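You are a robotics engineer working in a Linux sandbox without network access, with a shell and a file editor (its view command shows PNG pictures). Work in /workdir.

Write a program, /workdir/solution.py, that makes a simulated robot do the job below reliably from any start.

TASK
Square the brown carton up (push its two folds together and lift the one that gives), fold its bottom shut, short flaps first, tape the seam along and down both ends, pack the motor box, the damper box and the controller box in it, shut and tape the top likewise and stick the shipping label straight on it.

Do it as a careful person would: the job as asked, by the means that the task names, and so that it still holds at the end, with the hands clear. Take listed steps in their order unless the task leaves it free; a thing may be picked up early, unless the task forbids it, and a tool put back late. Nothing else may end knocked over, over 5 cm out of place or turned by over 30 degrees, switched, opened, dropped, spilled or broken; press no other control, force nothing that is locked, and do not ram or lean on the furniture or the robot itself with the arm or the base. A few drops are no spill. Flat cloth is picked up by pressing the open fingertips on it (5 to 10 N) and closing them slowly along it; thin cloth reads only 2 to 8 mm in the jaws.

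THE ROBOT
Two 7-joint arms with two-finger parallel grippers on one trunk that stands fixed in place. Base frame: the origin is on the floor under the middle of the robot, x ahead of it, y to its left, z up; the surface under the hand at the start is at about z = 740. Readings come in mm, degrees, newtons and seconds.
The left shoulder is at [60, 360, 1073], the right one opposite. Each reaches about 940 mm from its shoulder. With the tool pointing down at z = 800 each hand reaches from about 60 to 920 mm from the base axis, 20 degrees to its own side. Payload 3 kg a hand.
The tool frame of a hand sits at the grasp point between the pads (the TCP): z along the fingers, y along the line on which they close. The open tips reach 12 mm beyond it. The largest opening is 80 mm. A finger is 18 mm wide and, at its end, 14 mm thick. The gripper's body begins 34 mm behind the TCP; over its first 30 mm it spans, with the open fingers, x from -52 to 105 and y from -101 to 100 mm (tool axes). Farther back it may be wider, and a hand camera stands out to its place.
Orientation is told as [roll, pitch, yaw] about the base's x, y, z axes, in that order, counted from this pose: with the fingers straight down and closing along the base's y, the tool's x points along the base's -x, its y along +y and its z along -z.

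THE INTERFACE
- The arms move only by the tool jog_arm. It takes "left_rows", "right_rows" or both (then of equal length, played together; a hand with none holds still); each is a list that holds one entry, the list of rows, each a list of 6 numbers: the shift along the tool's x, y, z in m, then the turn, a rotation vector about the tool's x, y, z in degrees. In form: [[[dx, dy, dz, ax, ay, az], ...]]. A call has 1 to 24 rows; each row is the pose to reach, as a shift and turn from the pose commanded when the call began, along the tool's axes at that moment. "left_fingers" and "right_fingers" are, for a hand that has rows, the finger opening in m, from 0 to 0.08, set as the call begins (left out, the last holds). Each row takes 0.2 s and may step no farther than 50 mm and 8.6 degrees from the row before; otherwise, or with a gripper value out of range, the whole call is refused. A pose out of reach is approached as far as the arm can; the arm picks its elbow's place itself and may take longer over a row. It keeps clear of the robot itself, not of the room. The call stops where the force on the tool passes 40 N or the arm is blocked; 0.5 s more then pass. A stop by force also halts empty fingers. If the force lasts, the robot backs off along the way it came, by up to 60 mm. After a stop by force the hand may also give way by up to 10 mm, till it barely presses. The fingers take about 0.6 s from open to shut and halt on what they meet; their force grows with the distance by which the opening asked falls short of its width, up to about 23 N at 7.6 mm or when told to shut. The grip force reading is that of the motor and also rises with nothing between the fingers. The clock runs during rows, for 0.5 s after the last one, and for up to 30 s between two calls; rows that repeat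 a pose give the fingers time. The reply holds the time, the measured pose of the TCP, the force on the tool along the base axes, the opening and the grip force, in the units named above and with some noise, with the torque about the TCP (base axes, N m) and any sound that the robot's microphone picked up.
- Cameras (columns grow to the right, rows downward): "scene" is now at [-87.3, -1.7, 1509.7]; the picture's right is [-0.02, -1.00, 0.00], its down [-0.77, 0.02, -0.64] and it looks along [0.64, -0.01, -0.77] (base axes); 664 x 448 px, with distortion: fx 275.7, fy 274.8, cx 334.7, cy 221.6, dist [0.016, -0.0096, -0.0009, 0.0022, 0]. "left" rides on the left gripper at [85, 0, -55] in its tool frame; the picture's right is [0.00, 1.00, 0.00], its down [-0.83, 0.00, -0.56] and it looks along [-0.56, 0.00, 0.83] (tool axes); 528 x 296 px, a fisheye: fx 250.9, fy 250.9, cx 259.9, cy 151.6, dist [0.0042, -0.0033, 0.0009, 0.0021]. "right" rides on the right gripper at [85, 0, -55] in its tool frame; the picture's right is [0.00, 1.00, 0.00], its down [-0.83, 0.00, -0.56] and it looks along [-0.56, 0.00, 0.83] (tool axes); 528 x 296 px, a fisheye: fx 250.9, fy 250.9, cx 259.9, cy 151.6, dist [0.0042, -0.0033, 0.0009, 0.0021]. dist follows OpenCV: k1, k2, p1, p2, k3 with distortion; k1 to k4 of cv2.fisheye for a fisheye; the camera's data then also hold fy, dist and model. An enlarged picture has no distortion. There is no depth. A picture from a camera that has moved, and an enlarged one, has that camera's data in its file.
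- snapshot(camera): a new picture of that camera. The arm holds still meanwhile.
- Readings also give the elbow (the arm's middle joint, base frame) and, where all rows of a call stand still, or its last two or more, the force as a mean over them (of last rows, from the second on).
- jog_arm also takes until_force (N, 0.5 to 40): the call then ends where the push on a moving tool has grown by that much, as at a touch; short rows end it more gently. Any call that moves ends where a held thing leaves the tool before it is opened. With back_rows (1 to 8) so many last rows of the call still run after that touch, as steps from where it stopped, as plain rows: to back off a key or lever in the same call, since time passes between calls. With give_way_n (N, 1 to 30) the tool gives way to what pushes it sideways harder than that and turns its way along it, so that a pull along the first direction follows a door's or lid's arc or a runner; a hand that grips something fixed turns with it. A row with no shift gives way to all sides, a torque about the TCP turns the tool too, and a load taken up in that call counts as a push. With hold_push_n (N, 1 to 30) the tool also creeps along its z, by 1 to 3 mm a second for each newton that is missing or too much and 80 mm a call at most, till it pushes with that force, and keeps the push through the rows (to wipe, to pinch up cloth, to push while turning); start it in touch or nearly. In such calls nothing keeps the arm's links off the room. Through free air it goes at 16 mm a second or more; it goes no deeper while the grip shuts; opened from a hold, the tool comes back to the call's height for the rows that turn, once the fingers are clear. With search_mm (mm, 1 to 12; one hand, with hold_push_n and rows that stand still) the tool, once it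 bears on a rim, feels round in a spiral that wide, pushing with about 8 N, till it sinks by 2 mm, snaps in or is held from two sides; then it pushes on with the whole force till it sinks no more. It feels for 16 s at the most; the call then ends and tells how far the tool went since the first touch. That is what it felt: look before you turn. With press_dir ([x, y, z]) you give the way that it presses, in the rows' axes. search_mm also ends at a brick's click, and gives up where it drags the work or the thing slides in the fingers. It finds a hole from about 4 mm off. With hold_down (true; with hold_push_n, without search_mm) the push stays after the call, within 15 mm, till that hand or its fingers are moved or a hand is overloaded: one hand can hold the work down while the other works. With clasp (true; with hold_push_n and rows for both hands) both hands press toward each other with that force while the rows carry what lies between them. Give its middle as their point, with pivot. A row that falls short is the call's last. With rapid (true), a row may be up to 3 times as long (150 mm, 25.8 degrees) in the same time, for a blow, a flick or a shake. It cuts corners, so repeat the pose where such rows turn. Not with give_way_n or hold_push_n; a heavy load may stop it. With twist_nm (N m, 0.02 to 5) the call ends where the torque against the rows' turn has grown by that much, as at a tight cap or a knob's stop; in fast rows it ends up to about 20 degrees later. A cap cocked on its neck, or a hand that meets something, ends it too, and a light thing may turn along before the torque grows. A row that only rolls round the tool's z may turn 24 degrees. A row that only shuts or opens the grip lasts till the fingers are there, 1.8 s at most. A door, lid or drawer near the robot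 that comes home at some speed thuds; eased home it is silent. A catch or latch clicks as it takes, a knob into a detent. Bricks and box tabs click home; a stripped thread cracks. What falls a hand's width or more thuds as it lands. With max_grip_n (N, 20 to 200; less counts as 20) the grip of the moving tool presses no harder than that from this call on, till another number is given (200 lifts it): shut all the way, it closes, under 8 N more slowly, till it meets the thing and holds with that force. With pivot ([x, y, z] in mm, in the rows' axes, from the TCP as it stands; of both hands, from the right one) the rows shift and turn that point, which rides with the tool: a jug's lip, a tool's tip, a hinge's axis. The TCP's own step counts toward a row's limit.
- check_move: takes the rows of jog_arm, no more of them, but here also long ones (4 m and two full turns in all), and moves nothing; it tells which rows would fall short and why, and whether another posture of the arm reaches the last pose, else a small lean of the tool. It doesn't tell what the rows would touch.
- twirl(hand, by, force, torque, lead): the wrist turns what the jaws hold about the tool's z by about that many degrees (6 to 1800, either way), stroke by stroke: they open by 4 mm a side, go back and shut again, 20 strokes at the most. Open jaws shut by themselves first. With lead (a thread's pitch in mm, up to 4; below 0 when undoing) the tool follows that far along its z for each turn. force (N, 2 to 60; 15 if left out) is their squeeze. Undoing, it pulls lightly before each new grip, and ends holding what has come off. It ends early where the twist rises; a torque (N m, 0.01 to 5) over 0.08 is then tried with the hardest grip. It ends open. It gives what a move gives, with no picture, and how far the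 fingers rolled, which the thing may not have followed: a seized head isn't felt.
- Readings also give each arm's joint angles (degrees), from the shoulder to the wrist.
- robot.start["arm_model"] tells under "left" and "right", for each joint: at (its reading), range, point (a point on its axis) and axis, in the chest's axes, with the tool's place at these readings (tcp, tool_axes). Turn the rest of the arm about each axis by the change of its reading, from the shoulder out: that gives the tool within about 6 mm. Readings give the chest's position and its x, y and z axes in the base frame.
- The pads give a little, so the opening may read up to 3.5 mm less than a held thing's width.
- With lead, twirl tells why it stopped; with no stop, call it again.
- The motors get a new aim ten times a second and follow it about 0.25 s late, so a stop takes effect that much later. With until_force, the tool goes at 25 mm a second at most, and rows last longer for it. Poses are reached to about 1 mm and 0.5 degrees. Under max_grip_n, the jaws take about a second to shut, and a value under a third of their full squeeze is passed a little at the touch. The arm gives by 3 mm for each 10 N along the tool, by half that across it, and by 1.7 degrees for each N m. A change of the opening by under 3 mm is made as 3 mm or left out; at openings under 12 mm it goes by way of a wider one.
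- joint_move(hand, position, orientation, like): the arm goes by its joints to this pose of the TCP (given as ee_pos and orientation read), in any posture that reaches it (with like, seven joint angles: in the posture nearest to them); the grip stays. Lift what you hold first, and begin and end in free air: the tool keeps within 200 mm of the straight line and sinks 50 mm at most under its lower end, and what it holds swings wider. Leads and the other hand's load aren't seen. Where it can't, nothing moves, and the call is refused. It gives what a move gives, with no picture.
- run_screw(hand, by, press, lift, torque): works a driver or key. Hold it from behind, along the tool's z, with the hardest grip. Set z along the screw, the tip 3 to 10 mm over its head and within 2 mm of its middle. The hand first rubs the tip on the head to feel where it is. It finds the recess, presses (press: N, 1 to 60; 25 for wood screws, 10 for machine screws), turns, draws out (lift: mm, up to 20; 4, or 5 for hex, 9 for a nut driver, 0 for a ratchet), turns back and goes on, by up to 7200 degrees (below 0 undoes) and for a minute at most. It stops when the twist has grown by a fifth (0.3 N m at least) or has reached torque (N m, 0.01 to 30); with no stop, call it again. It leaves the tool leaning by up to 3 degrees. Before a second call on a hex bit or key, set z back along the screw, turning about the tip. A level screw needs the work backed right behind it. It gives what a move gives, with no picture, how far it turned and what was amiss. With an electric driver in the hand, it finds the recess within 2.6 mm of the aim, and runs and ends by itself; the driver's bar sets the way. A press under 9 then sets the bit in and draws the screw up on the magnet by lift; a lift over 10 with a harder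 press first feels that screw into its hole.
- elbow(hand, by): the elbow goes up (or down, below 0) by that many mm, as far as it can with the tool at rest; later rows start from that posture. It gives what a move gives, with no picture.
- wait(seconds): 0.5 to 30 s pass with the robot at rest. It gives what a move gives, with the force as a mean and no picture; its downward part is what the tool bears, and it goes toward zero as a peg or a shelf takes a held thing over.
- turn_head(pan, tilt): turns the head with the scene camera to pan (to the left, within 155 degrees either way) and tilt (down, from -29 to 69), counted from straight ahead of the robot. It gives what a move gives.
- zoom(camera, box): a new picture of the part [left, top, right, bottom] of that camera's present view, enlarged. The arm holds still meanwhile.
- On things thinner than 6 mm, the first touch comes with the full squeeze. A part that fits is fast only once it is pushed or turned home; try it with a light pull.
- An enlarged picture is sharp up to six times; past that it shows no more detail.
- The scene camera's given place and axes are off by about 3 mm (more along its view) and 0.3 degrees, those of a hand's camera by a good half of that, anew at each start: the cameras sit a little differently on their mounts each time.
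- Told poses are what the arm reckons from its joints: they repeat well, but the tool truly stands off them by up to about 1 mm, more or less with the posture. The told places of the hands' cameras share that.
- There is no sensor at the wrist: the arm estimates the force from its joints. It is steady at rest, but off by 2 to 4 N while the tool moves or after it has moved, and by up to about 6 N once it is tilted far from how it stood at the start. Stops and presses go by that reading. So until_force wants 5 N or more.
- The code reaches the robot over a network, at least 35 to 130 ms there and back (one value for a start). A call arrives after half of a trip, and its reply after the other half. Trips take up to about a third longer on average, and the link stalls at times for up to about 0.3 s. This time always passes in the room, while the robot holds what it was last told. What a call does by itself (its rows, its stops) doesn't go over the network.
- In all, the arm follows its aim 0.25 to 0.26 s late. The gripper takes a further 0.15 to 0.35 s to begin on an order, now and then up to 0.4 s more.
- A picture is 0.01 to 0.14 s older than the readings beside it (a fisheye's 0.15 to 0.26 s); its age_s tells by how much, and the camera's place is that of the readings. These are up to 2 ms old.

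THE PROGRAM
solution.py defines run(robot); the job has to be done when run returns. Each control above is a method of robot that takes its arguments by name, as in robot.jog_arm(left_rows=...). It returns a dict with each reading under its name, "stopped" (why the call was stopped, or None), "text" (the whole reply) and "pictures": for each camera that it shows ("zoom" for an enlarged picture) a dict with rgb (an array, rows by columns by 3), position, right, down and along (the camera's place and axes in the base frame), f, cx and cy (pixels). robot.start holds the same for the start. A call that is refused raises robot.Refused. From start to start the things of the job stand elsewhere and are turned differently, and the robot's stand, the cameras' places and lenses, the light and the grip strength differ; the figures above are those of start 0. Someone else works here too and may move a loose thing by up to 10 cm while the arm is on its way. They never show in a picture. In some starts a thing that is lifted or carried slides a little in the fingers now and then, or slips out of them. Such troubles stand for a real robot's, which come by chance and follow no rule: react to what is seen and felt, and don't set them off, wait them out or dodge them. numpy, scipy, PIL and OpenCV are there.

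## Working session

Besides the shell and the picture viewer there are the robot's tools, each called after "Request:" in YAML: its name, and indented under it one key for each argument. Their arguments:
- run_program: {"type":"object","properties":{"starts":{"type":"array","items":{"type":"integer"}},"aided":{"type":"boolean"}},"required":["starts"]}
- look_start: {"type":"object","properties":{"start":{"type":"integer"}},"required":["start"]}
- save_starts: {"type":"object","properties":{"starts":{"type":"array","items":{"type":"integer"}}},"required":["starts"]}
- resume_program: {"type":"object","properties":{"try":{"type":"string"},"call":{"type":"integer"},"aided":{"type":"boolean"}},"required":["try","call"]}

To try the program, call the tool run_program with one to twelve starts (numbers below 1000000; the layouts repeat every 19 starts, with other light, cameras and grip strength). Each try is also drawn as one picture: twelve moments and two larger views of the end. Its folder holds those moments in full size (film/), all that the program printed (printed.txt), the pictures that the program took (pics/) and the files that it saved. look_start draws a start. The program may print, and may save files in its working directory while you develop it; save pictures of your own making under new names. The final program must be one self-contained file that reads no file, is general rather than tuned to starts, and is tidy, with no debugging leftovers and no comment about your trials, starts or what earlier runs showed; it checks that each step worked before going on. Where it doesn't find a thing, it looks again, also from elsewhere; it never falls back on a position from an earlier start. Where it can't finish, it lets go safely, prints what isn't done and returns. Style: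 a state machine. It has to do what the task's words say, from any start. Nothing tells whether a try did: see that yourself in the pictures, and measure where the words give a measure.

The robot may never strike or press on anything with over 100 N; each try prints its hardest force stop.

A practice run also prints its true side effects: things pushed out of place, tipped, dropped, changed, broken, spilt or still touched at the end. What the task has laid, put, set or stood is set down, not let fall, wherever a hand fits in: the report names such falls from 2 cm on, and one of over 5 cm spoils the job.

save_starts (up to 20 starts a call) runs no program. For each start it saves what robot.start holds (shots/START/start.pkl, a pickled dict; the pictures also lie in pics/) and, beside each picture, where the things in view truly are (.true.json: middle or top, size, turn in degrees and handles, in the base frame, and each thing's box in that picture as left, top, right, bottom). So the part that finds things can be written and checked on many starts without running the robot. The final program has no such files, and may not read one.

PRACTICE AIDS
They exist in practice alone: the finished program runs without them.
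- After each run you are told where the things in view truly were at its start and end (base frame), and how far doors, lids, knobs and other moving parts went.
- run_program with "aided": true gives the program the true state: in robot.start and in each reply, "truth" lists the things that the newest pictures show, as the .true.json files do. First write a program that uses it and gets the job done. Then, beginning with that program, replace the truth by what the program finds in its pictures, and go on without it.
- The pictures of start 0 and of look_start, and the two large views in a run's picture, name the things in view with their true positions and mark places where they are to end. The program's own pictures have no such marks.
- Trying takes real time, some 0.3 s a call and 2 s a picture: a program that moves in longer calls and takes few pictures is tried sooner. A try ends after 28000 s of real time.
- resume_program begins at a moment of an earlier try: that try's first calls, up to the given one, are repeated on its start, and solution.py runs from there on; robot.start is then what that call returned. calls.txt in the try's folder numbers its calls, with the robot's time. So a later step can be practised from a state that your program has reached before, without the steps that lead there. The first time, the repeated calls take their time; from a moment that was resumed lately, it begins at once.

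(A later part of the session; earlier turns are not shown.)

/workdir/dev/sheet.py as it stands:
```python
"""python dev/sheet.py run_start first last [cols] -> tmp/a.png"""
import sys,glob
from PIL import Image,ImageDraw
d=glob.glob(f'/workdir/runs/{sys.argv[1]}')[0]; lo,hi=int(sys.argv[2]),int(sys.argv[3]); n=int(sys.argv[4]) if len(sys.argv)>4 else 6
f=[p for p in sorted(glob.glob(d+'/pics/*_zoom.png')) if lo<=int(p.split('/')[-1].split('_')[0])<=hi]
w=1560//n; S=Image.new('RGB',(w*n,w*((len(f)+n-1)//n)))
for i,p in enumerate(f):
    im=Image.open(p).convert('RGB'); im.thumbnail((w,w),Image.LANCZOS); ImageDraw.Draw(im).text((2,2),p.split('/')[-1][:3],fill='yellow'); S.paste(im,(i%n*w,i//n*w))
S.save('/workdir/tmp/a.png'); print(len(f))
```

```bash
cd /workdir && cat src/d_poses.py src/f_plans.py
```

```text
# ---------------------------------------------------------------- where the hands go

def pressing_pose(carton, spot, camera, up=0):
    """Shut fingertips on the flat carton, to slide it."""
    return placed(carton.at(*spot, 10.5 + spot[0] / 60 + up), pitched(heading(carton.yaw + camera)), (0, 0, 12))


def raking_pose(box, lean, aside, twist, gap=0, back=0):
    """Shut fingertips behind a box, to push it along its e; the hand may lean over it and be twisted."""
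    point = box.at(-box.length / 2 - gap - 14 * abs(sin(twist)), aside, box.height)
    return placed(point, pitched(-heading(box.yaw + twist), -lean), (-9 * cos(twist), 0, back - 6 + lean / 9))


def backing_pose(carton, shear, back=0, up=0):
    """The left fingertips behind the lying carton's left fold, leaning away as the wall comes up."""
    lean = np.interp(shear, (32, 60), (0, 22))
    point = carton.at(-LONG / 2 - 1 - back, 0, 2 + up + 18 * sin(lean))
    return placed(point, pitched(-carton.e, lean), (-9, 0, 12))


def raising_pose(carton, shear, push=0, up=0):
    """One right finger behind the right fold and, once that is up, the other on the upper wall."""
    depth = np.interp(shear, (2, 15, 30, 60, 78, 100, 135), (-3.7, -3, 1, 7.5, 12.5, 13.5, 15))
    along = LONG / 2 + SHORT * cos(shear) + CARD * sin(shear) + depth * max(-0.18, -cos(shear) / sin(shear))
    height = CARD + SHORT * sin(shear) - CARD * cos(shear) - depth
    return placed(carton.at(along - push, 0, height + up), rolled(carton.e, 10), (0, -40, 12))


def lifting_pose(carton, back=0):
    """The left jaws round the upper flap on the near side of the lying carton."""
    point = carton.at(SHORT * cos(carton.shear), -107, 1.5 * CARD + SHORT * sin(carton.shear))
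    return placed(point, frame(heading(carton.yaw + 75), -carton.e), (0, 0, back))


def tipping_way(carton, shift, swing, site):
    """The left hand's way with the lying carton: up, tipped while it shifts and swings, and down on a site."""
    point, axes = lifting_pose(carton)
    middle = carton.at(SHORT / 2 * cos(carton.shear), 0, CARD + SHORT / 2 * sin(carton.shear))
    start, end = Thing(*middle[:2], carton.yaw), Thing(*(middle[:2] + shift), carton.yaw + swing)
    keys = ([(start, 110, 0)] + [(start.toward(end, pitch / 65), 168, pitch) for pitch in (15, 40, 65)]
            + [(end, 145, 90), (site, 140, 90), (site, LONG_HINGE + FLAP, 90)])
    return [placed(place.at(up=height), turn(place.e, -pitch) @ turn(Z, place.yaw - carton.yaw) @ axes,
                   axes.T @ (middle - point)) for place, height, pitch in keys]


def pinching_pose(carton, back=0):
    """The left jaws round the left long flap, from above."""
    flap = Z * cos(carton.left) - carton.n * sin(carton.left)
    axes = frame(carton.e * sin(15) - flap * cos(15), -carton.e)
    return placed(carton.at(-10, 77, carton.rim) + 56 * flap, axes, (0, 0, back))


def short_flap_pose(carton, hand, angle, radius, lean=15, gap=0):
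    """A hand's inner finger on the outside of its short flap."""
    out = -SIDE[hand] * carton.e
    point = (carton.at(up=carton.rim - 4) + out * LONG / 2 + radius * (Z * cos(angle) - out * sin(angle))
             + (7.75 + gap) * (out * cos(angle) + Z * sin(angle)))
    return placed(point, rolled(out, lean), (0, 47, 6))


def long_flap_pose(carton, hand, angle, radius=None):
    """A hand's fingertips on the outside of its long flap."""
    out = SIDE[hand] * carton.n
    radius = radius or np.interp(angle, (35, 50, 70, 86), (58, 52, 42, 38))
    normal = out * cos(angle) + Z * sin(angle)
    point = carton.at(up=carton.rim) + 77 * out + radius * (Z * cos(angle) - out * sin(angle))
    return touching(point + normal * CARD / 2, pitched(out, np.interp(angle, (-60, 0), (50, 35))), normal)


def spreading_pose(carton, hand, angle, radius, gap=0):
    """A hand's fingertips on the inside of its long flap, which stands out by `angle`."""
    out = SIDE[hand] * carton.n
    normal = Z * sin(angle) - out * cos(angle)
    point = carton.at(up=carton.rim) + 75 * out + radius * (Z * cos(angle) + out * sin(angle))
    return touching(point + gap * normal, pitched(out, 22), normal)


def seam_holding_pose(carton, up):
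    """The left fingertips on both long flaps near the close end of the seam."""
    axes = pitched(heading(carton.yaw + 140), 35)
    return placed(carton.at(-65, 0, carton.rim + up), axes, (7.3, 0, 11.3))


def side_holding_pose(carton, up, out=0):
    """The left fingertips on the carton's left edge, clear of the tape."""
    return placed(carton.at(30, 64 + out, carton.rim + up), pitched(carton.n, 35), (7.3, 0, 11.3))


GUN_LEAN = 18.5
ROLLER = np.array([-171.5, -32, 0])


def gun_grip(gun, back=0, lean=GUN_LEAN):
    """The jaws on the handle. The roll bears on a finger and the handle's end on the camera's housing."""
    return gun.at(-30 - back, -18, 29), pitched(-gun.e, lean)


def toppling_pose(gun, tilt, back=0):
    """The jaws on top of the standing gun's roll, tilted about the edge of its plate."""
    tilting = turn(gun.e, gun.hub_side * tilt)
    point = gun.at(36, -29 * gun.hub_side) + tilting @ (29 * gun.hub_side * gun.n + 96 * Z)
    return placed(point, tilting @ pitched(-gun.e), (0, 0, back))


def taping_pose(carton, along, up, tilt=0, longer=0):
    """The right hand with the gun's roller at a place in the plane of the seam."""
    axes = frame(carton.n, Z * cos(tilt) - carton.e * sin(tilt))
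    point, _ = placed(carton.at(along, 0, carton.rim + up), axes, ROLLER - longer * X)
    return point, axes @ turn(Y, -GUN_LEAN)


def clasping_pose(carton, hand, roll, lift, gap):
    """A hand's fingertips on its side wall, the carton rolled away from the robot by `roll`."""
    length, height = carton.outline
    along, up = (-3, 25) if carton.stance == ON_END else (-30, 40)
    out, rolling = SIDE[hand] * carton.n, turn(carton.n, roll)
    middle = carton.at(up=(height * cos(roll) + length * sin(roll)) / 2 + lift)
    point = middle + rolling @ (along * carton.e + up * Z) + out * (SHORT / 2 + CARD + gap)
    camera = rolling @ -carton.e
    slant = roll / 8 - (max(0, carton.yaw - 20) if hand == "left" else 0)
    return touching(point, turn(np.cross(out, camera), slant) @ frame(-out, camera), out)


def box_grip(box, lean=0, along=0, dip=10):
    return box.at(along, 0, box.base + box.height - dip), pitched(box.e, -lean)


@dataclass(frozen=True)
class Berth:
    """Where a box goes in the carton, and the hold on it that keeps the hand off the walls."""
    across: float
    base: float
    sidestep: float
    hold: tuple


BERTHS = {"motor box": Berth(42, 5, 0, (30, -8, 7)),
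          "damper box": Berth(-24, 7, -8, (18, 25, 4)),
          "controller box": Berth(25, 55, 0, (20, -5, 7))}


def packed_box(name, box, carton):
    x, y, _ = carton.at(0, BERTHS[name].across)
    return replace(box, x=x, y=y, yaw=carton.yaw + 90, base=BERTHS[name].base)


def packing_way(name, box, carton):
    """The right hand's way with a box: up, and round to over the carton."""
    hold = BERTHS[name].hold
    grip, goal = box_grip(box, *hold), box_grip(packed_box(name, box, carton), *hold)
    height = carton.at(up=carton.rim + FLAP + 16 + box.height)[2]
    lifted = shifted(grip, Z * (height - grip[0][2]))
    return [lifted] + swinging("right", lifted, (np.array([carton.x, carton.y, height]), goal[1]), grip)


def stuck_label(carton):
    return Label(*carton.at(0, 35)[:2], carton.yaw, carton.rim + 1.7)


@dataclass(frozen=True)
class Pinch:
    """How the right hand takes the label: its pitch, its camera's side and its slew in the label's plane."""
    pitch: float
    side: int
    slew: float


def peeling_pose(label, pinch, out, up):
    """The jaws above and below the label's free end."""
    axes = frame(-label.e * cos(pinch.pitch) - Z * sin(pinch.pitch), pinch.side * label.n)
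    return label.at(out, 0, label.up + up), axes @ turn(Y, -pinch.side * pinch.slew)


def laying_pose(label, pinch, out, up):
    """The jaws that hold the label by one end, `out` from where its other end is to lie."""
    return peeling_pose(label, replace(pinch, pitch=55), out - 57, up)


def dabbing_pose(label, along, across, up):
    """The left fingertips on the label, leaning away from the right hand."""
    return touching(label.at(along, across, label.up + up), pitched(heading(label.yaw + 150), 30), Z)


def viewing_pose(point, distance, azimuth):
    """A hand with its camera looking down at a point from one side."""
    side = heading(azimuth)
    return placed(point + distance * (side * cos(57) + Z * sin(57)), pitched(side, 8), (85, 0, -55))


def swinging(hand, start, end, taken):
    """Poses from one to the other, turning the way round that the wrist can since it took up a pose."""
    def wrist_yaw(pose):
        joints, marks = postures(hand, pose)
        return bearing(pose[0] - SHOULDER[hand]) + SIDE[hand] * (joints[marks.argmax(), 6] if len(marks) else 0)

    rough = wrist_yaw(end) - wrist_yaw(taken)
    angle = rough + wrap(bearing(end[1][:, 0]) - bearing(start[1][:, 0]) - rough)
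    unturned = end[0], turn(Z, -angle) @ end[1]
    steps = [(between(start, unturned, share), share) for share in (0.25, 0.5, 0.75, 1)]
    return [(point, turn(Z, angle * share) @ axes) for (point, axes), share in steps]


# ---------------------------------------------------------------- choosing places

@dataclass
class Plan:
    """The telling poses of a piece of work, and the shapes that the carton takes in it."""
    moves: list
    shapes: list = field(default_factory=list)
    opening: float = 80
    margin: float = 25

    def points(self):
        return np.vstack([hand_points(pose, self.opening) for _, pose in self.moves]
                         + [shape.points() for shape in self.shapes])

    def rating(self, things, to_beat=-np.inf):
        """Above 0 the work can be done; at 40 the joints are at ease and the margin is kept."""
        rating = 40 * min(1, clearance(self.points(), things) / self.margin)
        for hand, pose in self.moves:
            if rating <= to_beat:
                break
            joints, marks = postures(hand, pose)
            if not len(marks):
                return -100
            wrist_room = clearance(wrist_points(hand, pose, joints[marks.argmax()]), things) - WRIST_RADIUS
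            rating = min(rating, marks.max(), wrist_room)
        return rating


def choose(options, plan_of, things, cost=lambda option: 0):
    """The option whose rating less its cost is highest, and that rating."""
    best, best_rating, best_score = None, -np.inf, -np.inf
    for option in sorted(options, key=cost):
        if 40 - cost(option) <= best_score:
            break
        rating = plan_of(option).rating(things, best_score + cost(option))
        if rating - cost(option) > best_score:
            best, best_rating, best_score = option, rating, rating - cost(option)
    return best, best_rating


def squaring_plan(carton):
    square = replace(carton, shear=85)
    moves = ([("right", raising_pose(carton, shear, push)) for shear, push in ((2, -14), (45, 0), (135, 0))]
             + [("left", backing_pose(carton, shear, 10)) for shear in (2, 90)]
             + [("left", lifting_pose(square, back)) for back in (0, 50)])
    return Plan(moves, [replace(carton, shear=shear) for shear in (2, 90, 115, 138)])


def folding_plan(site):
    cartons = replace(site, stance=BOTTOM_UP), replace(site, stance=UPRIGHT)
    moves = [(hand, short_flap_pose(carton, hand, *key))
             for carton in cartons for hand in HANDS for key in ((0, 100, 15, 20), (100, 52, 25))]
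    return Plan(moves + [("left", pinching_pose(carton, 50)) for carton in cartons], list(cartons))


def rolled_site(site, stance):
    return replace(site, stance=stance, yaw=min(site.yaw, 8))


def packing_carton(site):
    return replace(rolled_site(site, UPRIGHT), left=-40, right=-40)


def working_plan(site):
    """Taping, turning over and packing, which all happen at one place."""
    first, second = replace(site, stance=BOTTOM_UP), replace(site, stance=UPRIGHT)
    on_end, opened = rolled_site(site, ON_END), replace(rolled_site(site, UPRIGHT), left=-80, right=-80)
    moves = []
    for carton in (second, first):
        moves += [("right", taping_pose(carton, *key)) for key in
                  ((-160, -20, 45), (-130, -48, 70), (-120, 8, 50), (150, 35), (135, -50))]
        moves += [("left", pose) for pose in
                  (seam_holding_pose(carton, 0), side_holding_pose(carton, 0), pinching_pose(carton, 50))]
    for hand in HANDS:
        moves += [(hand, clasping_pose(carton, hand, roll, *key)) for key in ((0, 10), (20, 50))
                  for carton, roll in ((first, 0), (rolled_site(site, BOTTOM_UP), 90), (on_end, 0), (on_end, 90))]
        moves += [(hand, long_flap_pose(first, hand, 86)), (hand, long_flap_pose(opened, hand, -62)),
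                  (hand, spreading_pose(opened, hand, 80, 55))]
    moves += [("left", pinching_pose(replace(first, yaw=-45), 50))]
    return Plan(moves, [opened, on_end] + [replace(first, yaw=yaw) for yaw in (site.yaw, -10, -35, -60)])


def choose_sites(carton, bench, things):
    """Where to square the carton, where to tape it, and how to turn it for its short flaps."""
    options = [Carton(x, y, yaw, BOTTOM_UP) for x in np.arange(bench.front + 145, 680, 20)
               for y in range(-280, -60, 20) for yaw in range(10, 36, 5)]
    taping, taping_rating = choose(options, working_plan, things, lambda site: 0.02 * (site.y + 280))
    folding, folding_rating = choose([replace(taping, yaw=yaw) for yaw in (-35, -45, -55, -65, -75)],
                                     folding_plan, things, lambda site: -0.1 * site.yaw)
    options = [replace(carton, x=x, y=y, yaw=yaw) for x in np.arange(bench.front + 100, 680, 20)
               for y in range(-320, 20, 20) for yaw in (-105, -95, -85, -75)]
    squaring, squaring_rating = choose(
        options + [carton], squaring_plan, things,
        lambda site: 0.02 * (site.y + 320) + 0.02 * site.offset(carton) + 0.2 * abs(site.yaw - carton.yaw)
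        + 8 * (site is not carton))
    if min(taping_rating, folding_rating, squaring_rating) < -20:
        raise Trouble("there is no room to work on the table")
    return squaring, folding, taping


def sliding_way(carton, site, things):
    """The flat carton's way to a site: straight or, where that would graze something, by a bend."""
    def way(bend):
        return [carton] + [start.toward(end, share) for start, end in ((carton, bend), (bend, site))
                           for share in (0.25, 0.5, 0.75, 1)]

    def gaps(place):
        points = place.points()
        return [min(15, block.distance(points)) for thing in things for block in thing.blocks()]

    halfway, wanted = carton.toward(site, 0.5), np.linspace(gaps(carton), gaps(site), 9) - 2
    bends = [halfway] + [halfway.moved(length * heading(side)) for length in (30, 60) for side in (180, -135, -90, 135)]
    return min(map(way, bends), key=lambda places: max(0, np.max(wanted - [gaps(place) for place in places])))


def choose_pressing(hand, way, things, spots):
    """Where on the flat carton a hand best presses to slide it, and how it is turned; and a rating."""
    def plan(option):
        return Plan([(hand, pressing_pose(carton, *option)) for carton in way], opening=0, margin=20)

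    return choose(list(product(spots, range(0, 360, 30))), plan, things, lambda option: 5 * spots.index(option[0]))


def choose_tipping(carton, site, things):
    def plan(option):
        return Plan([("left", pose) for pose in tipping_way(carton, *option, site)[1:5]], opening=0, margin=40)

    options = product(product((0, -40, -80), (0, 30, 60)), (0, 20, 40))
    option, _ = choose(options, plan, things, lambda option: 0.1 * np.hypot(*option[0]) + 0.1 * option[1])
    return tipping_way(carton, *option, site)


def taking_plan(hand, box, hold):
    poses = [shifted(box_grip(box, *hold), lift * Z) for lift in (0, 45, 90)]
    return Plan([(hand, pose) for pose in poses], opening=jaw_opening(box), margin=12)


def choose_taking(hand, box, things):
    """A hand's best hold on a box, by its middle if that will do: the box turned to suit, the hold and a rating."""
    options = [(turned, hold) for turned in box.quarter_turns() if turned.width < 72
               for hold in [(0, 0, 10), (0, turned.length / 2 - 14, 7)]
               + [(lean, 14 - turned.length / 2, 7) for lean in (0, 25, 45)]]
    (turned, hold), rating = choose(
        options, lambda option: taking_plan(hand, *option), things,
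        lambda option: 0.1 * option[1][0] + 8 * bool(option[1][1]) + 12 * (option[0].width > option[0].length))
    return turned, hold, rating


def carrying_way(hand, box, spot, hold, things):
    """A hand's way with a box from over one place to over another, high enough for what lies between."""
    grip = box_grip(box, *hold)
    for lift in (70, 110, 200, 280):
        start, end = shifted(grip, lift * Z), shifted(box_grip(spot, *hold), lift * Z)
        way = [start] + swinging(hand, start, end, grip)
        hands = [hand_points(between(a, b, share)) for a, b in zip(way, way[1:]) for share in (0, 0.5)]
        boxes = [box.toward(spot, share).points() + lift * Z for share in np.linspace(0, 1, 13)]
        if clearance(np.vstack(hands + boxes), things) > 10:
            break
    return way


def bump(pose, opening, things):
    """A post at the place where a hand that was stopped most likely met something."""
    x, y, z = min(hand_points(pose, opening), key=lambda point: clearance(point[None], things))
    return Block(x, y, 0, 10, 10, z - TABLE + 10)


def jaw_opening(box):
    return min(80, box.width + 22)


def packing_grip(name, box, carton, things):
    """The right hand's best hold on a box that is to be packed: the box turned to suit, and a rating."""
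    def plan(turned):
        pose = box_grip(turned, *BERTHS[name].hold)
        poses = [pose, shifted(pose, 95 * Z)] + packing_way(name, turned, carton)[:4]
        return Plan([("right", pose) for pose in poses], opening=jaw_opening(box), margin=12)

    return choose(box.lengthwise(), plan, things + [carton])


def raking_plan(hand, hold, start, goal):
    poses = [raking_pose(start, *hold, 4, back) for back in (60, 30, 0)]
    poses += [raking_pose(start.toward(goal, share), *hold) for share in (0.5, 1)]
    return Plan([(hand, pose) for pose in poses], opening=0, margin=10)


def choose_raking(box, room, bench, things, least):
    """A short push that frees a box for the jaws or gets it out of some room, or None.

    A push is told by the hand, its hold and the box before and after.
    """
    def merit(place):
        taking = max(choose_taking(hand, place, things)[2] for hand in HANDS)
        return min(28, taking) + np.clip(place.distance(room), 0, 16) / 2

    gap, present = min(0, clearance(box.points(), things)), merit(box)
    pushes = [(start, start.moved(way * start.e)) for way in range(30, 160, 15) for start in box.quarter_turns()]
    pushes = [(merit(goal), start, goal) for start, goal in pushes if bench.holds(goal) and all(
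        clearance(start.toward(goal, share).points(), things) > gap + 8 * share for share in (0.3, 0.6, 1))]
    for _, start, goal in sorted((push for push in pushes if push[0] > present + 2), key=lambda push: -push[0]):
        corner = start.width / 2 - 10
        holds = list(product((0, 15, 30, 42), (0, 10, -10, corner, -corner), (0, 22, -22)))
        holds += [(0, 0, twist) for twist in (45, 90, 135, 180, -45, -90, -135)]
        option, rating = choose(product(HANDS, holds), lambda option: raking_plan(*option, start, goal), things,
                                lambda option: np.abs(option[1]) @ (0.1, 0.4, 0) + 6 * bool(option[1][2]))
        if rating > least:
            return *option, start, goal
    return None


def choose_aside(carton, box, room, bench, things):
    """The nearest place to which the open carton can be slid so that a hand gets at a box; or None."""
    plans = [taking_plan(hand, *choose_taking(hand, box, things)[:2]) for hand in HANDS]
    raking = choose_raking(box, room, bench, things, 10)
    if raking:
        plans.append(replace(raking_plan(*raking), shapes=[raking[-1]]))
    plans = [plan for plan in plans if plan.rating(things) > 10]
    shifts = range(-120, 121, 30)
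    places = [replace(carton.moved(shift), yaw=yaw) for shift in product(shifts, shifts) for yaw in (-60, -25, 8)]
    for place in sorted(places, key=lambda place: place.offset(carton) + abs(place.yaw - carton.yaw)):
        way = [carton.toward(place, share) for share in (0, 0.33, 0.67, 1)]
        sliding = Plan([("left", pinching_pose(step, back)) for step in way for back in (0, 50)], way[1:], 44, 15)
        if (bench.holds(place.part(0, 0, LONG - 60, SHORT - 60, 0))
                and any(clearance(plan.points(), [place]) > 15 and plan.rating([place], 10) > 10 for plan in plans)
                and sliding.rating(things + [box], 16) > 16):
            return place
    return None


def choose_pinch(label, things):
    def plan(pinch):
        keys = (40, 3), (90, 20), (48, 150)
        return Plan([("right", peeling_pose(label, pinch, *key)) for key in keys], opening=36, margin=15)

    options = [Pinch(pitch, *way) for pitch in (45, 52, 60) for way in ((1, 0), (-1, 0), (-1, 30))]
    pinch, rating = choose(options, plan, things, lambda pinch: 0.8 * (pinch.pitch - 45) + 0.5 * pinch.slew)
    if rating < -10:
        raise Trouble("the hand cannot get at the label")
    return pinch
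```

```bash
cd /workdir && cat src/a_geometry.py src/b_kinematics.py src/e_arms.py; cat dev/patch.py
```

```text
"""Square up, shut, tape, pack and label a carton with two arms.

Lengths are in mm and angles in degrees, in the base frame. A pose is a pair (position, rotation
matrix) of a hand's tool frame.
"""
import re
from collections import Counter
from dataclasses import dataclass, field, replace
from itertools import product

import cv2
import numpy as np
from scipy.ndimage import binary_fill_holes
from scipy.spatial.transform import Rotation

X, Y, Z = np.eye(3)
HANDS = ("left", "right")
SIDE = {"left": 1, "right": -1}
OTHER = {"left": "right", "right": "left"}
TABLE = 740.0


class Trouble(Exception):
    """A step did not go as it should."""


# ---------------------------------------------------------------- geometry

def sin(angle):
    return np.sin(np.radians(angle))


def cos(angle):
    return np.cos(np.radians(angle))


def wrap(angle, period=360):
    return (angle + period / 2) % period - period / 2


def unit(vector):
    return np.asarray(vector, float) / np.linalg.norm(vector)


def heading(angle):
    return np.array([cos(angle), sin(angle), 0.0])


def bearing(vector):
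    return np.degrees(np.arctan2(vector[1], vector[0]))


def turn(axis, angle):
    return Rotation.from_rotvec(unit(axis) * angle, degrees=True).as_matrix()


def frame(fingers, camera):
    """Tool axes with the fingers along one direction and the camera towards the other."""
    z = unit(fingers)
    x = unit(camera - z * (camera @ z))
    return np.column_stack([x, np.cross(z, x), z])


def pitched(side, lean=0):
    """Fingers down, camera towards `side`, the hand leaning that way."""
    return frame(-Z * cos(lean) - side * sin(lean), side * cos(lean) - Z * sin(lean))


def rolled(side, lean=0):
    """Fingers down, jaws along `side`, the hand leaning that way, camera to the right of it."""
    return frame(-Z * cos(lean) - side * sin(lean), np.cross(side, Z))


def placed(point, axes, spot):
    """The pose that puts a spot of the tool on a point."""
    return point - axes @ np.asarray(spot, float), axes


def touching(point, axes, normal):
    """The pose in which the rounded fingertips touch a surface at a point between them."""
    return placed(point + normal * (4 + 5 * abs(normal @ axes[:, 0])), axes, (0, 0, 8))


def shifted(pose, shift):
    return pose[0] + shift, pose[1]


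def between(a, b, share):
    rotation = Rotation.from_matrix(a[1].T @ b[1]).as_rotvec()
    return a[0] + (b[0] - a[0]) * share, a[1] @ Rotation.from_rotvec(rotation * share).as_matrix()


def grid(xs, ys, zs):
    return np.array(list(product(xs, ys, zs)), float)


# ---------------------------------------------------------------- kinematics

SHOULDER = {"left": np.array([60.0, 360, 1073]), "right": np.array([60.0, -360, 1073])}
GOOD_RANGE = np.array([[-120, 120], [-99, 99], [-140, 140], [25, 174], [-164, 164], [-10, 179],
                       [-209, 119]])
UPPER_ARM, FOREARM, WRIST = np.array([[82.5, 0, 316], [-82.5, 0, 384], [-88, 0, 207]])
WRIST_RADIUS = 52


def about(axis, angles):
    return Rotation.from_rotvec(np.outer(angles, axis)).as_matrix()


def postures(hand, pose):
    """Joint angles that reach a pose, with a mark each: far from the limits, elbow up."""
    mirror = np.diag([1, -SIDE[hand], 1])
    q7 = np.radians(np.arange(-208, 119, 2.0))
    flange = mirror @ pose[1] @ mirror @ about(Z, -q7)
    span = mirror @ (SHOULDER[hand] - pose[0]) + flange @ WRIST
    upper, fore = np.linalg.norm(UPPER_ARM), np.linalg.norm(FOREARM)
    bend = ((span ** 2).sum(1) - upper ** 2 - fore ** 2) / (2 * upper * fore)
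    q4 = np.arccos(np.clip(bend, -1, 1)) + np.arccos(316 / upper) + np.arccos(384 / fore)
    in_forearm = -about(Y, -q4) @ UPPER_ARM - FOREARM
    in_flange = np.einsum("nji,nj->ni", flange, span)
    rise = in_forearm[:, 2] / np.hypot(in_flange[:, 0], in_flange[:, 2])
    reached = (np.abs(bend) < 1) & (np.abs(rise) < 1)
    joints, marks = [], []
    for branch in (1, -1):
        q6 = np.arctan2(-in_flange[:, 0], in_flange[:, 2]) + branch * np.arccos(np.clip(rise, -1, 1))
        tipped = np.einsum("nij,nj->ni", about(Y, q6), in_flange)
        q5 = np.arctan2(in_forearm[:, 1], in_forearm[:, 0]) - np.arctan2(tipped[:, 1], tipped[:, 0])
        arm = flange @ about(Y, -q6) @ about(Z, -q5) @ about(Y, -q4)
        line = span / np.linalg.norm(span, axis=1, keepdims=True)
        elbow = arm @ UPPER_ARM
        swivel = np.degrees(np.arctan2((elbow * np.cross(Z, line)).sum(1),
                                       elbow[:, 2] - (elbow * line).sum(1) * line[:, 2]))
        for sign in (1, -1):
            q = np.degrees(np.column_stack([
                np.arctan2(sign * arm[:, 1, 2], sign * arm[:, 0, 2]),
                sign * np.arccos(np.clip(arm[:, 2, 2], -1, 1)),
                np.arctan2(sign * arm[:, 2, 1], -sign * arm[:, 2, 0]), q4, q5, q6, q7]))
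            q[:, 4:6] = wrap(q[:, 4:6])
            margin = np.minimum(q - GOOD_RANGE[:, 0], GOOD_RANGE[:, 1] - q).min(1)
            mark = np.minimum(margin, 45) - 0.006 * (swivel - 10) ** 2 - 0.03 * np.abs(q[:, 2])
            joints.append(q[reached])
            marks.append(mark[reached])
    return np.vstack(joints), np.concatenate(marks)


def best_posture(hand, pose):
    joints, marks = postures(hand, pose)
    if not len(marks):
        raise Trouble(f"the {hand} arm cannot reach there")
    return joints[marks.argmax()]


def wrist_points(hand, pose, joints):
    """The axis of the wrist's housing, which stands out on the arm's inner side."""
    flange = pose[1] @ turn(Z, SIDE[hand] * joints[6])
    return pose[0] - (WRIST + SIDE[hand] * grid((0,), (0, 45, 90), (0,))) @ flange.T


# ---------------------------------------------------------------- moving

GIVE = 0.3
WARY = {"until_force": 14}
FINGERS_DOWN = np.diag([-1.0, 1, -1])
REST = {"left": (np.array([390.0, 600, 1120]), pitched(heading(150))),
        "right": (np.array([430.0, -500, 1120]), pitched(heading(-135)))}


class Slip(Trouble):
    """What a hand held has left it."""


class Arms:
    """Both arms, moved by poses in the base frame."""

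    def __init__(self, robot):
        self.robot = robot
        self.reading = robot.start
        self.aim = {hand: self.pose(hand) for hand in HANDS}
        self.heard = Counter()

    def pose(self, hand):
        axes = Rotation.from_euler("xyz", self.reading[f"{hand}_orientation"], degrees=True).as_matrix()
        return np.array(self.reading[f"{hand}_ee_pos"], float), axes @ FINGERS_DOWN

    def force(self, hand):
        return np.array(self.reading[f"{hand}_wrist_force"], float)

    def width(self, hand):
        return self.reading[f"{hand}_grip_width"]

    def settle(self, reply, aims):
        """Take in a move's reply; raise if the move did not get through."""
        self.reading = reply
        self.aim.update(aims)
        for sounds in re.findall("heard: (.*)", reply["text"]):
            self.heard.update(re.findall(r"\w+", sounds))
        astray = "out of reach" in reply["text"] and any(
            np.linalg.norm(self.pose(hand)[0] - aim[0]) > 8 for hand, aim in aims.items())
        if reply["stopped"] or astray:
            self.aim.update({hand: self.pose(hand) for hand in aims})
            reason = reply["stopped"] or "a pose was out of reach"
            raise Slip(reason) if "left the tool" in reason else Trouble(reason)

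    def glide(self, step=40, swing=7, grip=None, mode=(), **ways):
        """Take one hand, or both in step, through poses: at most `step` and `swing` a row."""
        paths = {hand: [self.aim[hand]] for hand in ways}
        for goals in zip(*ways.values()):
            legs = [(hand, paths[hand][-1], goal) for hand, goal in zip(ways, goals)]
            rows = int(np.ceil(max(max(1, np.linalg.norm(b[0] - a[0]) / step,
                                       np.degrees(Rotation.from_matrix(a[1].T @ b[1]).magnitude()) / swing)
                                   for _, a, b in legs)))
            for hand, a, b in legs:
                paths[hand] += [between(a, b, (row + 1) / rows) for row in range(rows)]
        for first in range(1, len(paths[next(iter(ways))]), 24):
            call, aims = dict(mode), {}
            for hand, path in paths.items():
                (origin, axes), poses = self.aim[hand], path[first:first + 24]
                call[f"{hand}_rows"] = [[
                    (axes.T @ (point - origin) / 1000).tolist()
                    + Rotation.from_matrix(axes.T @ turned).as_rotvec(degrees=True).tolist()
                    for point, turned in poses]]
                if grip is not None and first == 1:
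                    call[f"{hand}_fingers"] = min(80.0, grip) / 1000
                aims[hand] = poses[-1]
            self.settle(self.robot.jog_arm(**call), aims)

    def move(self, hand, *poses, **how):
        self.glide(**{hand: poses}, **how)

    def press(self, hand, force, *poses, **how):
        """Go through poses, creeping along the fingers so as to press with a force."""
        self.move(hand, *poses, mode={"hold_push_n": force}, **how)
        point, axes = self.aim[hand]
        creep = (self.pose(hand)[0] - point - GIVE * self.force(hand)) @ axes[:, 2]
        self.aim[hand] = point + creep * axes[:, 2], axes

    def lower(self, hand, pose):
        """Go down to a pose with something in the hand, or until that stands on something."""
        try:
            self.move(hand, pose, step=5, mode=WARY)
        except Trouble:
            if self.aim[hand][0][2] > pose[0][2] + 25:
                raise

    def bear_down(self, hand, force):
        """Let a hand rise or sink till it bears down with a force; tell how far it rose."""
        point, axes = self.aim[hand]
        self.move(hand, *[self.aim[hand]] * 8, mode={"hold_push_n": force, "press_dir": (axes.T @ -Z).tolist()})
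        rise = (self.pose(hand)[0] - point - GIVE / 2 * self.force(hand))[2]
        self.aim[hand] = point + rise * Z, axes
        return rise

    def move_both(self, pose_of, thing, *keys, **how):
        """Both hands through the poses that pose_of(thing, hand, *key) gives."""
        self.glide(**{hand: [pose_of(thing, hand, *key) for key in keys] for hand in HANDS}, **how)

    def shift(self, hand, *shifts, **how):
        self.move(hand, *[shifted(self.aim[hand], shift) for shift in shifts], **how)

    def grip(self, hand, opening):
        self.move(hand, *[self.aim[hand]] * 3, grip=opening)
        return self.width(hand)

    def travel(self, hand, poses, then=None):
        """Go through free air to the first of some poses that has a way, in the posture for the pose to come."""
        for pose in poses:
            angles = Rotation.from_matrix(pose[1] @ FINGERS_DOWN).as_euler("xyz", degrees=True)
            try:
                reply = self.robot.joint_move(hand=hand, position=pose[0].tolist(), orientation=angles.tolist(),
                                              like=best_posture(hand, then or pose).tolist())
            except self.robot.Refused:
                continue
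            return self.settle(reply, {hand: pose})
        raise Trouble(f"the {hand} arm finds no way there")

    def raise_elbow(self, hand):
        self.settle(self.robot.elbow(hand=hand, by=150), {})

    def rest(self, *hands):
        for hand in hands:
            if np.linalg.norm(self.aim[hand][0] - REST[hand][0]) > 1:
                self.travel(hand, [REST[hand]])
# ---- development aid (not part of the final program)
import json, pickle, traceback, time, sys
from PIL import Image
np.set_printoptions(suppress=True, precision=1, legacy='1.25')
class Spy:
    def __init__(s, robot):
        s.robot=robot; s.Refused=robot.Refused; s.n=RESUME[0] if RESUME else 0; s.truth={}; s.log=open('moves.txt','w'); s.peak=0
        s.start=dict(robot.start)
        if RESUME:
            if 'left_ee_pos' not in s.start: s.start=dict(s.wait(seconds=0.5))
            s.start['pictures']={c:s.snapshot(camera=c)['pictures'][c] for c in('scene','left','right')}
        s.take(s.start)
    def take(s,r):
        for t in r.get('truth',[]): s.truth[t['name']]=dict(t,n=s.n)
    def __getattr__(s,name):
        def call(**k):
            s.n+=1
            fr=[f for f in traceback.extract_stack() if f.name in Job.__dict__ and f.name!='run' or f.name=='<module>'][-9:]; fr=[fr[0]]+[f for f in fr if f.name!='<module>']; where=' '.join(f'{f.name}:{f.lineno}' for f in fr[1:][:1]+fr[2:][-1:])
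            try: r=getattr(s.robot,name)(**k)
            except s.Refused as e:
                s.log.write(f'{s.n} {name} {where} REFUSED {e}\n'); s.log.flush(); raise
            s.take(r)
            for p in r.get('pictures',{}).values(): p['truth']=r.get('truth'); p['n']=s.n; p['camera_name']=k.get('camera')
            if 'left_ee_pos' in r:
                hs=[h for h in HANDS if h+'_rows' in k or k.get('hand')==h]
                ex=[l for l in r['text'].split('\n') if l and not l.startswith(('clock','left_','right_','chest','head','left joints','right joints','stops so far'))]
                s.log.write(f"{s.n} {r['clock']} {name[:3]} {where} "+' '.join(f"| {h[0]} {np.round(r[h+'_ee_pos']).astype(int).tolist()} F{np.round(r[h+'_wrist_force']).astype(int).tolist()} w{r[h+'_grip_width']:.0f} q{np.round(r[h+'_joint angles']).astype(int).tolist()}".replace(', ',',') for h in hs)+(' !! '+' / '.join(ex) if ex else '')+'\n'); s.log.flush()
                if name!='elbow' and any('reach' in l for l in ex): print('   reach',s.n,where,ex[0][:170])
            return r
        return call
def true_carton(T,guess):
    c=T['brown carton']; w=T['brown carton back wall']; now=lambda k,d: T[k]['now'] if k in T and T[k]['n']>=c['n']-2 else d
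    f=np.array(c['centre']); b=np.array(w['centre']); shear=180-w['now']
    if c['tilt']<45: return Carton(f[0],f[1],c['yaw'],LYING,shear)
    m=(f+b)/2; st=UPRIGHT if m[2]<820 else ON_END if m[2]<861 else BOTTOM_UP
    ref=guess.yaw if guess and guess.stance!=LYING else -20
    if st==ON_END: yaw=ref+wrap(c['yaw']-90-ref,180); m=m-37*heading(yaw)
    else: yaw=ref+wrap(c['yaw']-ref,180)
    if st==ON_END: return Carton(m[0],m[1],yaw,st,90,90,90,90,90)
    end='top' if st==UPRIGHT else 'bottom'; g=guess if guess and guess.stance==st else Carton(0,0,0,st)
    near,far=('right','left') if st==UPRIGHT else('left','right')
    return Carton(m[0],m[1],yaw,st,shear if st==BOTTOM_UP else 180-shear,now(f'brown carton back {end} flap',g.left),now(f'brown carton front {end} flap',g.right),now(f'brown carton {near} {end} flap',g.near),now(f'brown carton {far} {end} flap',g.far))
def true_thing(T,name,guess=None):
    if name==GUN: t=T['red tape gun']; return Gun(*t['centre'][:2],t['yaw'])
    if name==LABEL: t=T['shipping label']; return Label(*t['centre'][:2],t['yaw']+270,t['centre'][2]-TABLE)
    t=T[name]; yaw=t['yaw']+(90 if name=='damper box' else 0)
    if guess: yaw=guess.yaw+wrap(yaw-guess.yaw,90 if name=='motor box' else 180)
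    return Block(*t['centre'][:2],yaw,*BOX_SIZES[name])
def true_bench(T):
    o=np.array(T['landing cloth']['centre'][:2])-[495,389] if 'landing cloth' in T else np.array([50,-50]); o=np.round(o/50)*50
    t=T.get('carton leaflet') or print('   no leaflet') or dict(centre=[o[0]+835,o[1]-120],yaw=-90)
    return Bench(335+o[0],330+o[1],Block(*t['centre'][:2],t['yaw']+90,193,420,265))
def brief(t):
    return type(t).__name__[0]+'('+' '.join(f'{v:.1f}' if isinstance(v,float) else str(v) for v in t.__dict__.values())+')' if isinstance(t,Thing) else str(t)
def keep(kind,pics,args,true):
    name=f"case_{pics[-1]['n']:03d}_{kind}.pkl"
    pickle.dump(dict(kind=kind,pics=[{k:(cv2.imencode('.png',v)[1] if k=='rgb' else v) for k,v in p.items()} for p in pics],args=repr(args),true=repr(true)),open(name,'wb'))
def instrument(spy):
    G=globals(); init=View.__init__
    def keeping(s,picture,*a,**k): init(s,picture,*a,**k); s.picture=dict(picture,table_tint=s.table_tint,position=s.origin)
    View.__init__=keeping
    def wrapit(fn,true_of=lambda a:None):
        real=G.get(fn)
        if not real: return
        def f(*a):
            isv=lambda x: isinstance(x,View) or isinstance(x,list) and x and isinstance(x[0],View)
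            pics=[v.picture for x in a if isv(x) for v in (x if isinstance(x,list) else [x])]; rest=tuple(x for x in a if not isv(x))
            try: true=true_of(a) if spy.truth else None
            except KeyError as e: true=None
            keep(fn+('_'+a[0][:3] if isinstance(a[0],str) else ''),pics,rest,true)
            t0=time.process_time(); err=None
            try: r=real(*a)
            except Trouble as e: r='FAILED '+str(e); err=e
            spy.log.write(f'    {fn} {a[0] if isinstance(a[0],str) else ""} {brief(r)} {time.process_time()-t0:.1f}s\n'+(f'      true {brief(true)}\n' if true else ''))
            if MODE=='aided' and true and fn in('see','see_carton') and pics[0]['camera_name']!='scene': return true
            if err: raise err
            return r
        G[fn]=f
    T=spy.truth
    fresh=lambda k: T[k]['n']>=spy.n-2 or None
    wrapit('see_bench')
    wrapit('spot',lambda a:true_thing(T,a[0]))
    wrapit('see',lambda a:true_thing(T,a[0],a[2]))
    wrapit('spot_carton',lambda a:true_carton(T,a[2][0]))
    wrapit('see_carton',lambda a:fresh('brown carton') and true_carton(T,a[1][0]))
    for fn in('see_tape','see_packed','see_label','see_held'): wrapit(fn)
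FIELDS=('bench','carton','outcome','things','squaring_site','folding_site','taping_site','gun_home','gun_away','done')
def run(robot):
    spy=Spy(robot); instrument(spy); job=Job(spy); out=open('states.txt','w'); t0=time.time()
    names=[n for n,f in Job.__dict__.items() if callable(f) and n in STATE_NAMES]
    for n in names:
        def w(f=getattr(job,n),n=n):
            out.write(f"{spy.n} {dict({k:getattr(job,k) for k in FIELDS},state=n,err=job.eyes.scene_error.tolist(),aim={h:(a[0].tolist(),a[1].tolist()) for h,a in job.arms.aim.items()})!r}\n"); out.flush()
            spy.log.write(f'== {n} {spy.n}\n')
            if n in STOP_AT: print('stopping at',n,spy.n); raise SystemExit
            try: return f()
            except (Trouble,spy.Refused): raise
            except Exception: traceback.print_exc(file=sys.stdout); raise
        w.__name__=n; setattr(job,n,w)
    state=job.survey
    if RESUME:
        d=eval(RESUME[1]); state=getattr(job,d.pop('state')); job.arms.aim={h:(np.array(a[0]),np.array(a[1])) for h,a in d.pop('aim').items()}; job.eyes.scene_error=np.array(d.pop('err')); job.__dict__.update(d)
    if MAX_TROUBLE is not None:
        lg=job.let_go; count=[0]
        def let_go():
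            count[0]+=1
            if count[0]>MAX_TROUBLE: print('too much trouble',spy.n); raise SystemExit
            return lg()
        job.let_go=let_go
    try: job.run(state)
    except SystemExit: pass
    json.dump(spy.truth,open('truth.json','w'))
    print('calls',spy.n,'real',round(time.time()-t0))
STATE_NAMES='survey clear_table slide_carton square stand_carton turn_for_short_flaps fold_short_flaps turn_for_long_flaps fold_long_flaps tape return_gun roll_over spread_flaps pack raise_flaps lay_label rub_label'.split()
STOP_AT=(); MAX_TROUBLE=1
```

```bash
cd /workdir && ls runs/121_start184; ls runs/121_start184/pics | grep png | tr '\n' ' '; sed -n 265,305p runs/121_start184/calls.txt; python dev/sheet.py 121_start184 280 325
```

```text
calls.txt
film
film.png
pics
printed.txt
solution.py
000_left.png 000_right.png 000_scene.png 004_zoom.png 008_zoom.png 009_zoom.png 013_zoom.png 017_zoom.png 027_zoom.png 031_zoom.png 032_zoom.png 046_zoom.png 047_zoom.png 073_zoom.png 074_zoom.png 091_zoom.png 092_zoom.png 097_zoom.png 101_zoom.png 114_zoom.png 115_zoom.png 129_zoom.png 130_zoom.png 144_zoom.png 145_zoom.png 158_zoom.png 159_zoom.png 162_zoom.png 211_zoom.png 212_zoom.png 215_zoom.png 217_zoom.png 230_zoom.png 231_zoom.png 244_zoom.png 245_zoom.png 256_zoom.png 257_zoom.png 261_zoom.png 266_zoom.png 278_zoom.png 279_zoom.png 284_zoom.png 288_zoom.png 293_zoom.png 296_zoom.png 297_zoom.png 302_zoom.png 306_zoom.png 309_zoom.png 310_zoom.png 314_zoom.png 318_zoom.png 322_zoom.png 323_zoom.png 327_zoom.png 331_zoom.png 334_zoom.png 335_zoom.png 339_zoom.png 344_zoom.png 347_zoom.png 348_zoom.png 352_zoom.png 356_zoom.png 359_zoom.png 360_zoom.png 365_zoom.png 369_zoom.png 372_zoom.png 373_zoom.png 377_zoom.png 381_zoom.png 385_zoom.png 386_zoom.png 390_zoom.png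 394_zoom.png 397_zoom.png 398_zoom.png 402_zoom.png 406_zoom.png 410_zoom.png 411_zoom.png 415_zoom.png 419_zoom.png 422_zoom.png 423_zoom.png 427_zoom.png 431_zoom.png 435_zoom.png 436_zoom.png 265 590.1 s joint_move
266 593.3 s joint_move
267 593.4 s zoom
268 593.4 s zoom
269 597.3 s joint_move
270 599.9 s joint_move
271 601.3 s jog_arm
272 601.3 s zoom
273 602.9 s jog_arm
274 604.3 s jog_arm
275 606.9 s joint_move
276 607.0 s zoom
277 610.4 s joint_move
278 613.5 s joint_move
279 613.8 s zoom
280 613.8 s zoom
281 617.6 s joint_move
282 620.2 s joint_move
283 621.4 s jog_arm
284 621.4 s zoom
285 623.0 s jog_arm
286 624.2 s jog_arm
287 626.9 s joint_move
288 627.0 s zoom
289 631.0 s joint_move
290 633.4 s joint_move
291 633.5 s zoom
292 633.5 s zoom
293 636.5 s joint_move
294 639.2 s joint_move
295 641.1 s jog_arm
296 641.2 s zoom
297 642.9 s jog_arm
298 644.1 s jog_arm
299 646.8 s joint_move
300 646.8 s zoom
301 651.2 s joint_move
302 654.3 s joint_move
303 654.4 s zoom
304 654.5 s zoom
305 658.4 s joint_move
13
```

View /workdir/tmp/a.png

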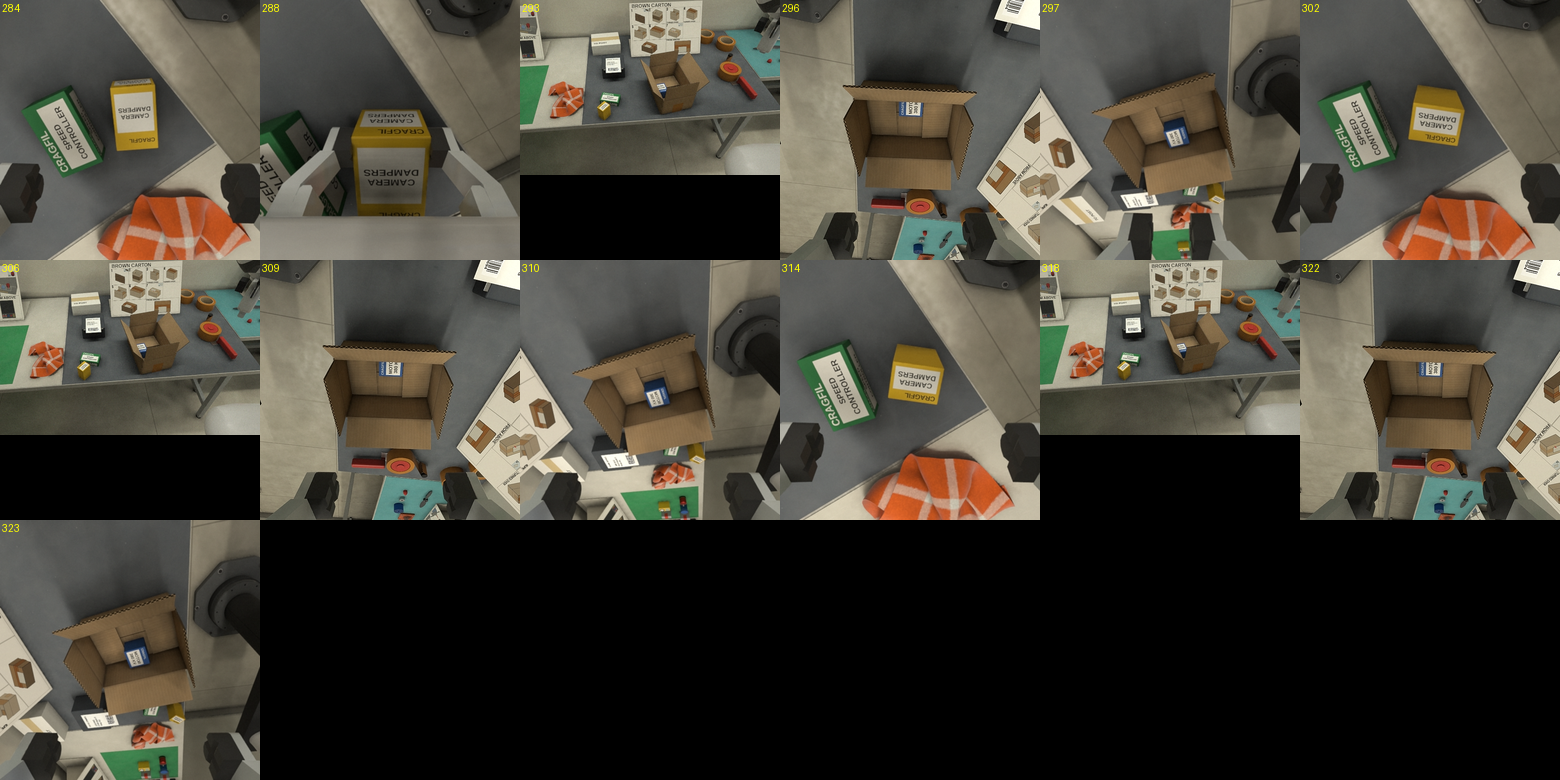

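```bash
cd /workdir && sed -n 225,268p runs/121_start184/calls.txt | tr '\n' ';'; echo; diff <(python - <<'E'
import glob
print(''.join(open(f).read() for f in sorted(glob.glob('/workdir/src/*.py'))),end='')
E
) runs/121_start184/solution.py
```

```text
225 520.2 s jog_arm;226 520.3 s zoom;227 524.1 s jog_arm;228 524.9 s elbow;229 527.3 s jog_arm;230 530.1 s jog_arm;231 531.3 s jog_arm;232 532.6 s jog_arm;233 533.8 s jog_arm;234 537.4 s jog_arm;235 538.4 s jog_arm;236 542.8 s joint_move;237 545.1 s joint_move;238 545.2 s zoom;239 545.3 s zoom;240 548.4 s joint_move;241 551.3 s joint_move;242 552.5 s jog_arm;243 552.6 s zoom;244 554.3 s jog_arm;245 556.4 s jog_arm;246 558.2 s jog_arm;247 558.3 s zoom;248 560.2 s jog_arm;249 561.8 s jog_arm;250 563.2 s jog_arm;251 566.1 s joint_move;252 566.1 s zoom;253 569.4 s joint_move;254 572.5 s joint_move;255 572.6 s zoom;256 572.7 s zoom;257 576.6 s joint_move;258 580.0 s joint_move;259 581.2 s jog_arm;260 581.3 s zoom;261 582.9 s jog_arm;262 584.1 s jog_arm;263 586.8 s joint_move;264 586.8 s zoom;265 590.1 s joint_move;266 593.3 s joint_move;267 593.4 s zoom;268 593.4 s zoom;
2083a2084,2101
> import sys
> _see,_run,LOG=see,run,[]
> def see(name,view,expected):
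>     held=sys._getframe(1).f_code.co_name=='take_box'
>     try: r=_see(name,view,expected)
>     except Lost:
>         if held: LOG.append(name[0]+':LOST')
>         raise
>     if held: LOG.append(f'{name[0]}:{r.offset(expected):.1f}/{Fit(name,[view]).match(r):.2f}'+('' if r.height==expected.height else '!guise'))
>     return r
> _bd=Arms.bear_down
> def bd(s,hand,force):
>     f=s.force(hand)[2]; r=_bd(s,hand,force)
>     if hand=='left': LOG.append(f'{f:.0f}>{s.force(hand)[2]:.0f}')
>     return r
> Arms.bear_down=bd
> def run(robot):
>     _run(robot); print(' '.join(LOG))
```

```bash
cd /workdir && ls dev; cat tmp/r161b.py; for k in mot dam con; do ls runs/*/case_*_see_$k.pkl 2>/dev/null | wc -l; done; ls runs/*/case_*_see_dam.pkl | cut -d/ -f2 | cut -d_ -f1 | uniq -c | tr '\n' ' '; ls runs/*/case_*_spot_dam.pkl | wc -l
```

```text
build.py
cases.py
dry.py
dry2.py
dryall.sh
ed.py
final_098.py
final_103.py
final_112.py
final_113.py
final_114.py
ik.py
kin.py
lib0.py
log.py
mc.py
mcshow.py
parkmap.py
patch.py
peek.py
proof.py
sheet.py
sites.py
slides.py
src_098
src_103
sweeps.py
t.py
tp.py
v_scene.py
where.py
x_aside.py
x_collect.py
x_drag.py
x_free.py
x_gun.py
x_held.py
x_hold.py
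x_lab.py
x_labwatch.py
x_sf.py
x_sq.py
x_tape.py
x_tape2.py
x_tape3.py
x_tape4.py
x_tape5.py
import sys,json,glob; sys.path.insert(0,'.')
import solution as S
from solution import *
from PIL import Image
import warnings; warnings.simplefilter('ignore')
for D,look,later in (('runs/113_start161/pics/','049','057'),('runs/112_start142/pics/','051','058')):
    def load(n):
        j=json.load(open(D+n+'_zoom.json')); j['rgb']=np.array(Image.open(D+n+'_zoom.png').convert('RGB')); return j
    def b(t): return type(t).__name__[0]+'('+' '.join(f'{v:.1f}' if isinstance(v,float) else (b(v) if isinstance(v,Thing) else str(v)) for v in t.__dict__.values())+')'
    ids=[p[-12:-9] for p in sorted(glob.glob(D+'*_zoom.png'))]
    v=View(load(ids[0])); bench=see_bench(v); c0=Carton(0,0,-95,LYING,2)
    rough=spot_carton(v,bench,[c0]); vl,vr=View(load(ids[1])),View(load(ids[2])); c=see_carton([vl,vr],[rough]); err=np.clip(rough.at(SHORT/2)-c.at(SHORT/2),-20,20)
    v2=View(load(ids[3]),v.table_tint); v2.origin-=err; bench=see_bench(v2)
    things={n:spot(n,v2,bench) for n in [GUN,LABEL,*BOX_SIZES]}
    v3=View(load(later),v.table_tint); v3.origin-=err
    for n in ('motor box','damper box'): things[n]=spot(n,v3,bench)
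    job=Job.__new__(Job); job.__dict__.update(bench=bench,carton=c,things=things,bumps=[],done=set(),gun_home=things[GUN],outcome=None)
    job.squaring_site,job.folding_site,job.taping_site=choose_sites(c,bench,job.obstacles(*BOX_SIZES))
    n='controller box'; obs=job.obstacles(n)+[c]
    hand,hold,start,goal=choose_raking(things[n],job.needed_room(),bench,obs,16)
    print(hand,hold,b(start),b(goal),'cam',load(look)['position'],'planned cam',(raking_pose(start,*hold)[0]+150*Z+raking_pose(start,*hold)[1]@np.array([85,0,-55])).round())
    seen=see(n,View(load(look),v.table_tint),things[n]); print('seen',b(seen)); e=seen.at()-start.at()
    for lab in (things[LABEL],Label(713,153,173)):
      for back in (60,30,15,8,0):
        pose=raking_pose(start.moved(e),*hold,4,back); R=pose[1]; P=hand_points(pose,0); d=np.array([clearance(q[None],[lab]) for q in P]); kk=d.argmin()
        print('   ',back,round(d[kk],1),'tool',((P[kk]-pose[0])@R).round(),'label axes',((P[kk]-lab.at())@np.array([lab.e,lab.n,Z]).T).round(),'box',round(seen.distance(P),1),'others',[round(clearance(P,[o])) for o in obs],'low',P[:,2].min().round())
    j,m=postures(hand,pose); print('wrist',[round(clearance(wrist_points(hand,pose,j[m.argmax()]),[o])-WRIST_RADIUS) for o in obs],j[m.argmax()].round())
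158
133
145
      6 064       1 065       1 070       1 071       1 072       2 074      37 076       1 079       1 080       6 081      15 082      23 083      17 086      17 095       1 099       3 110 264
```

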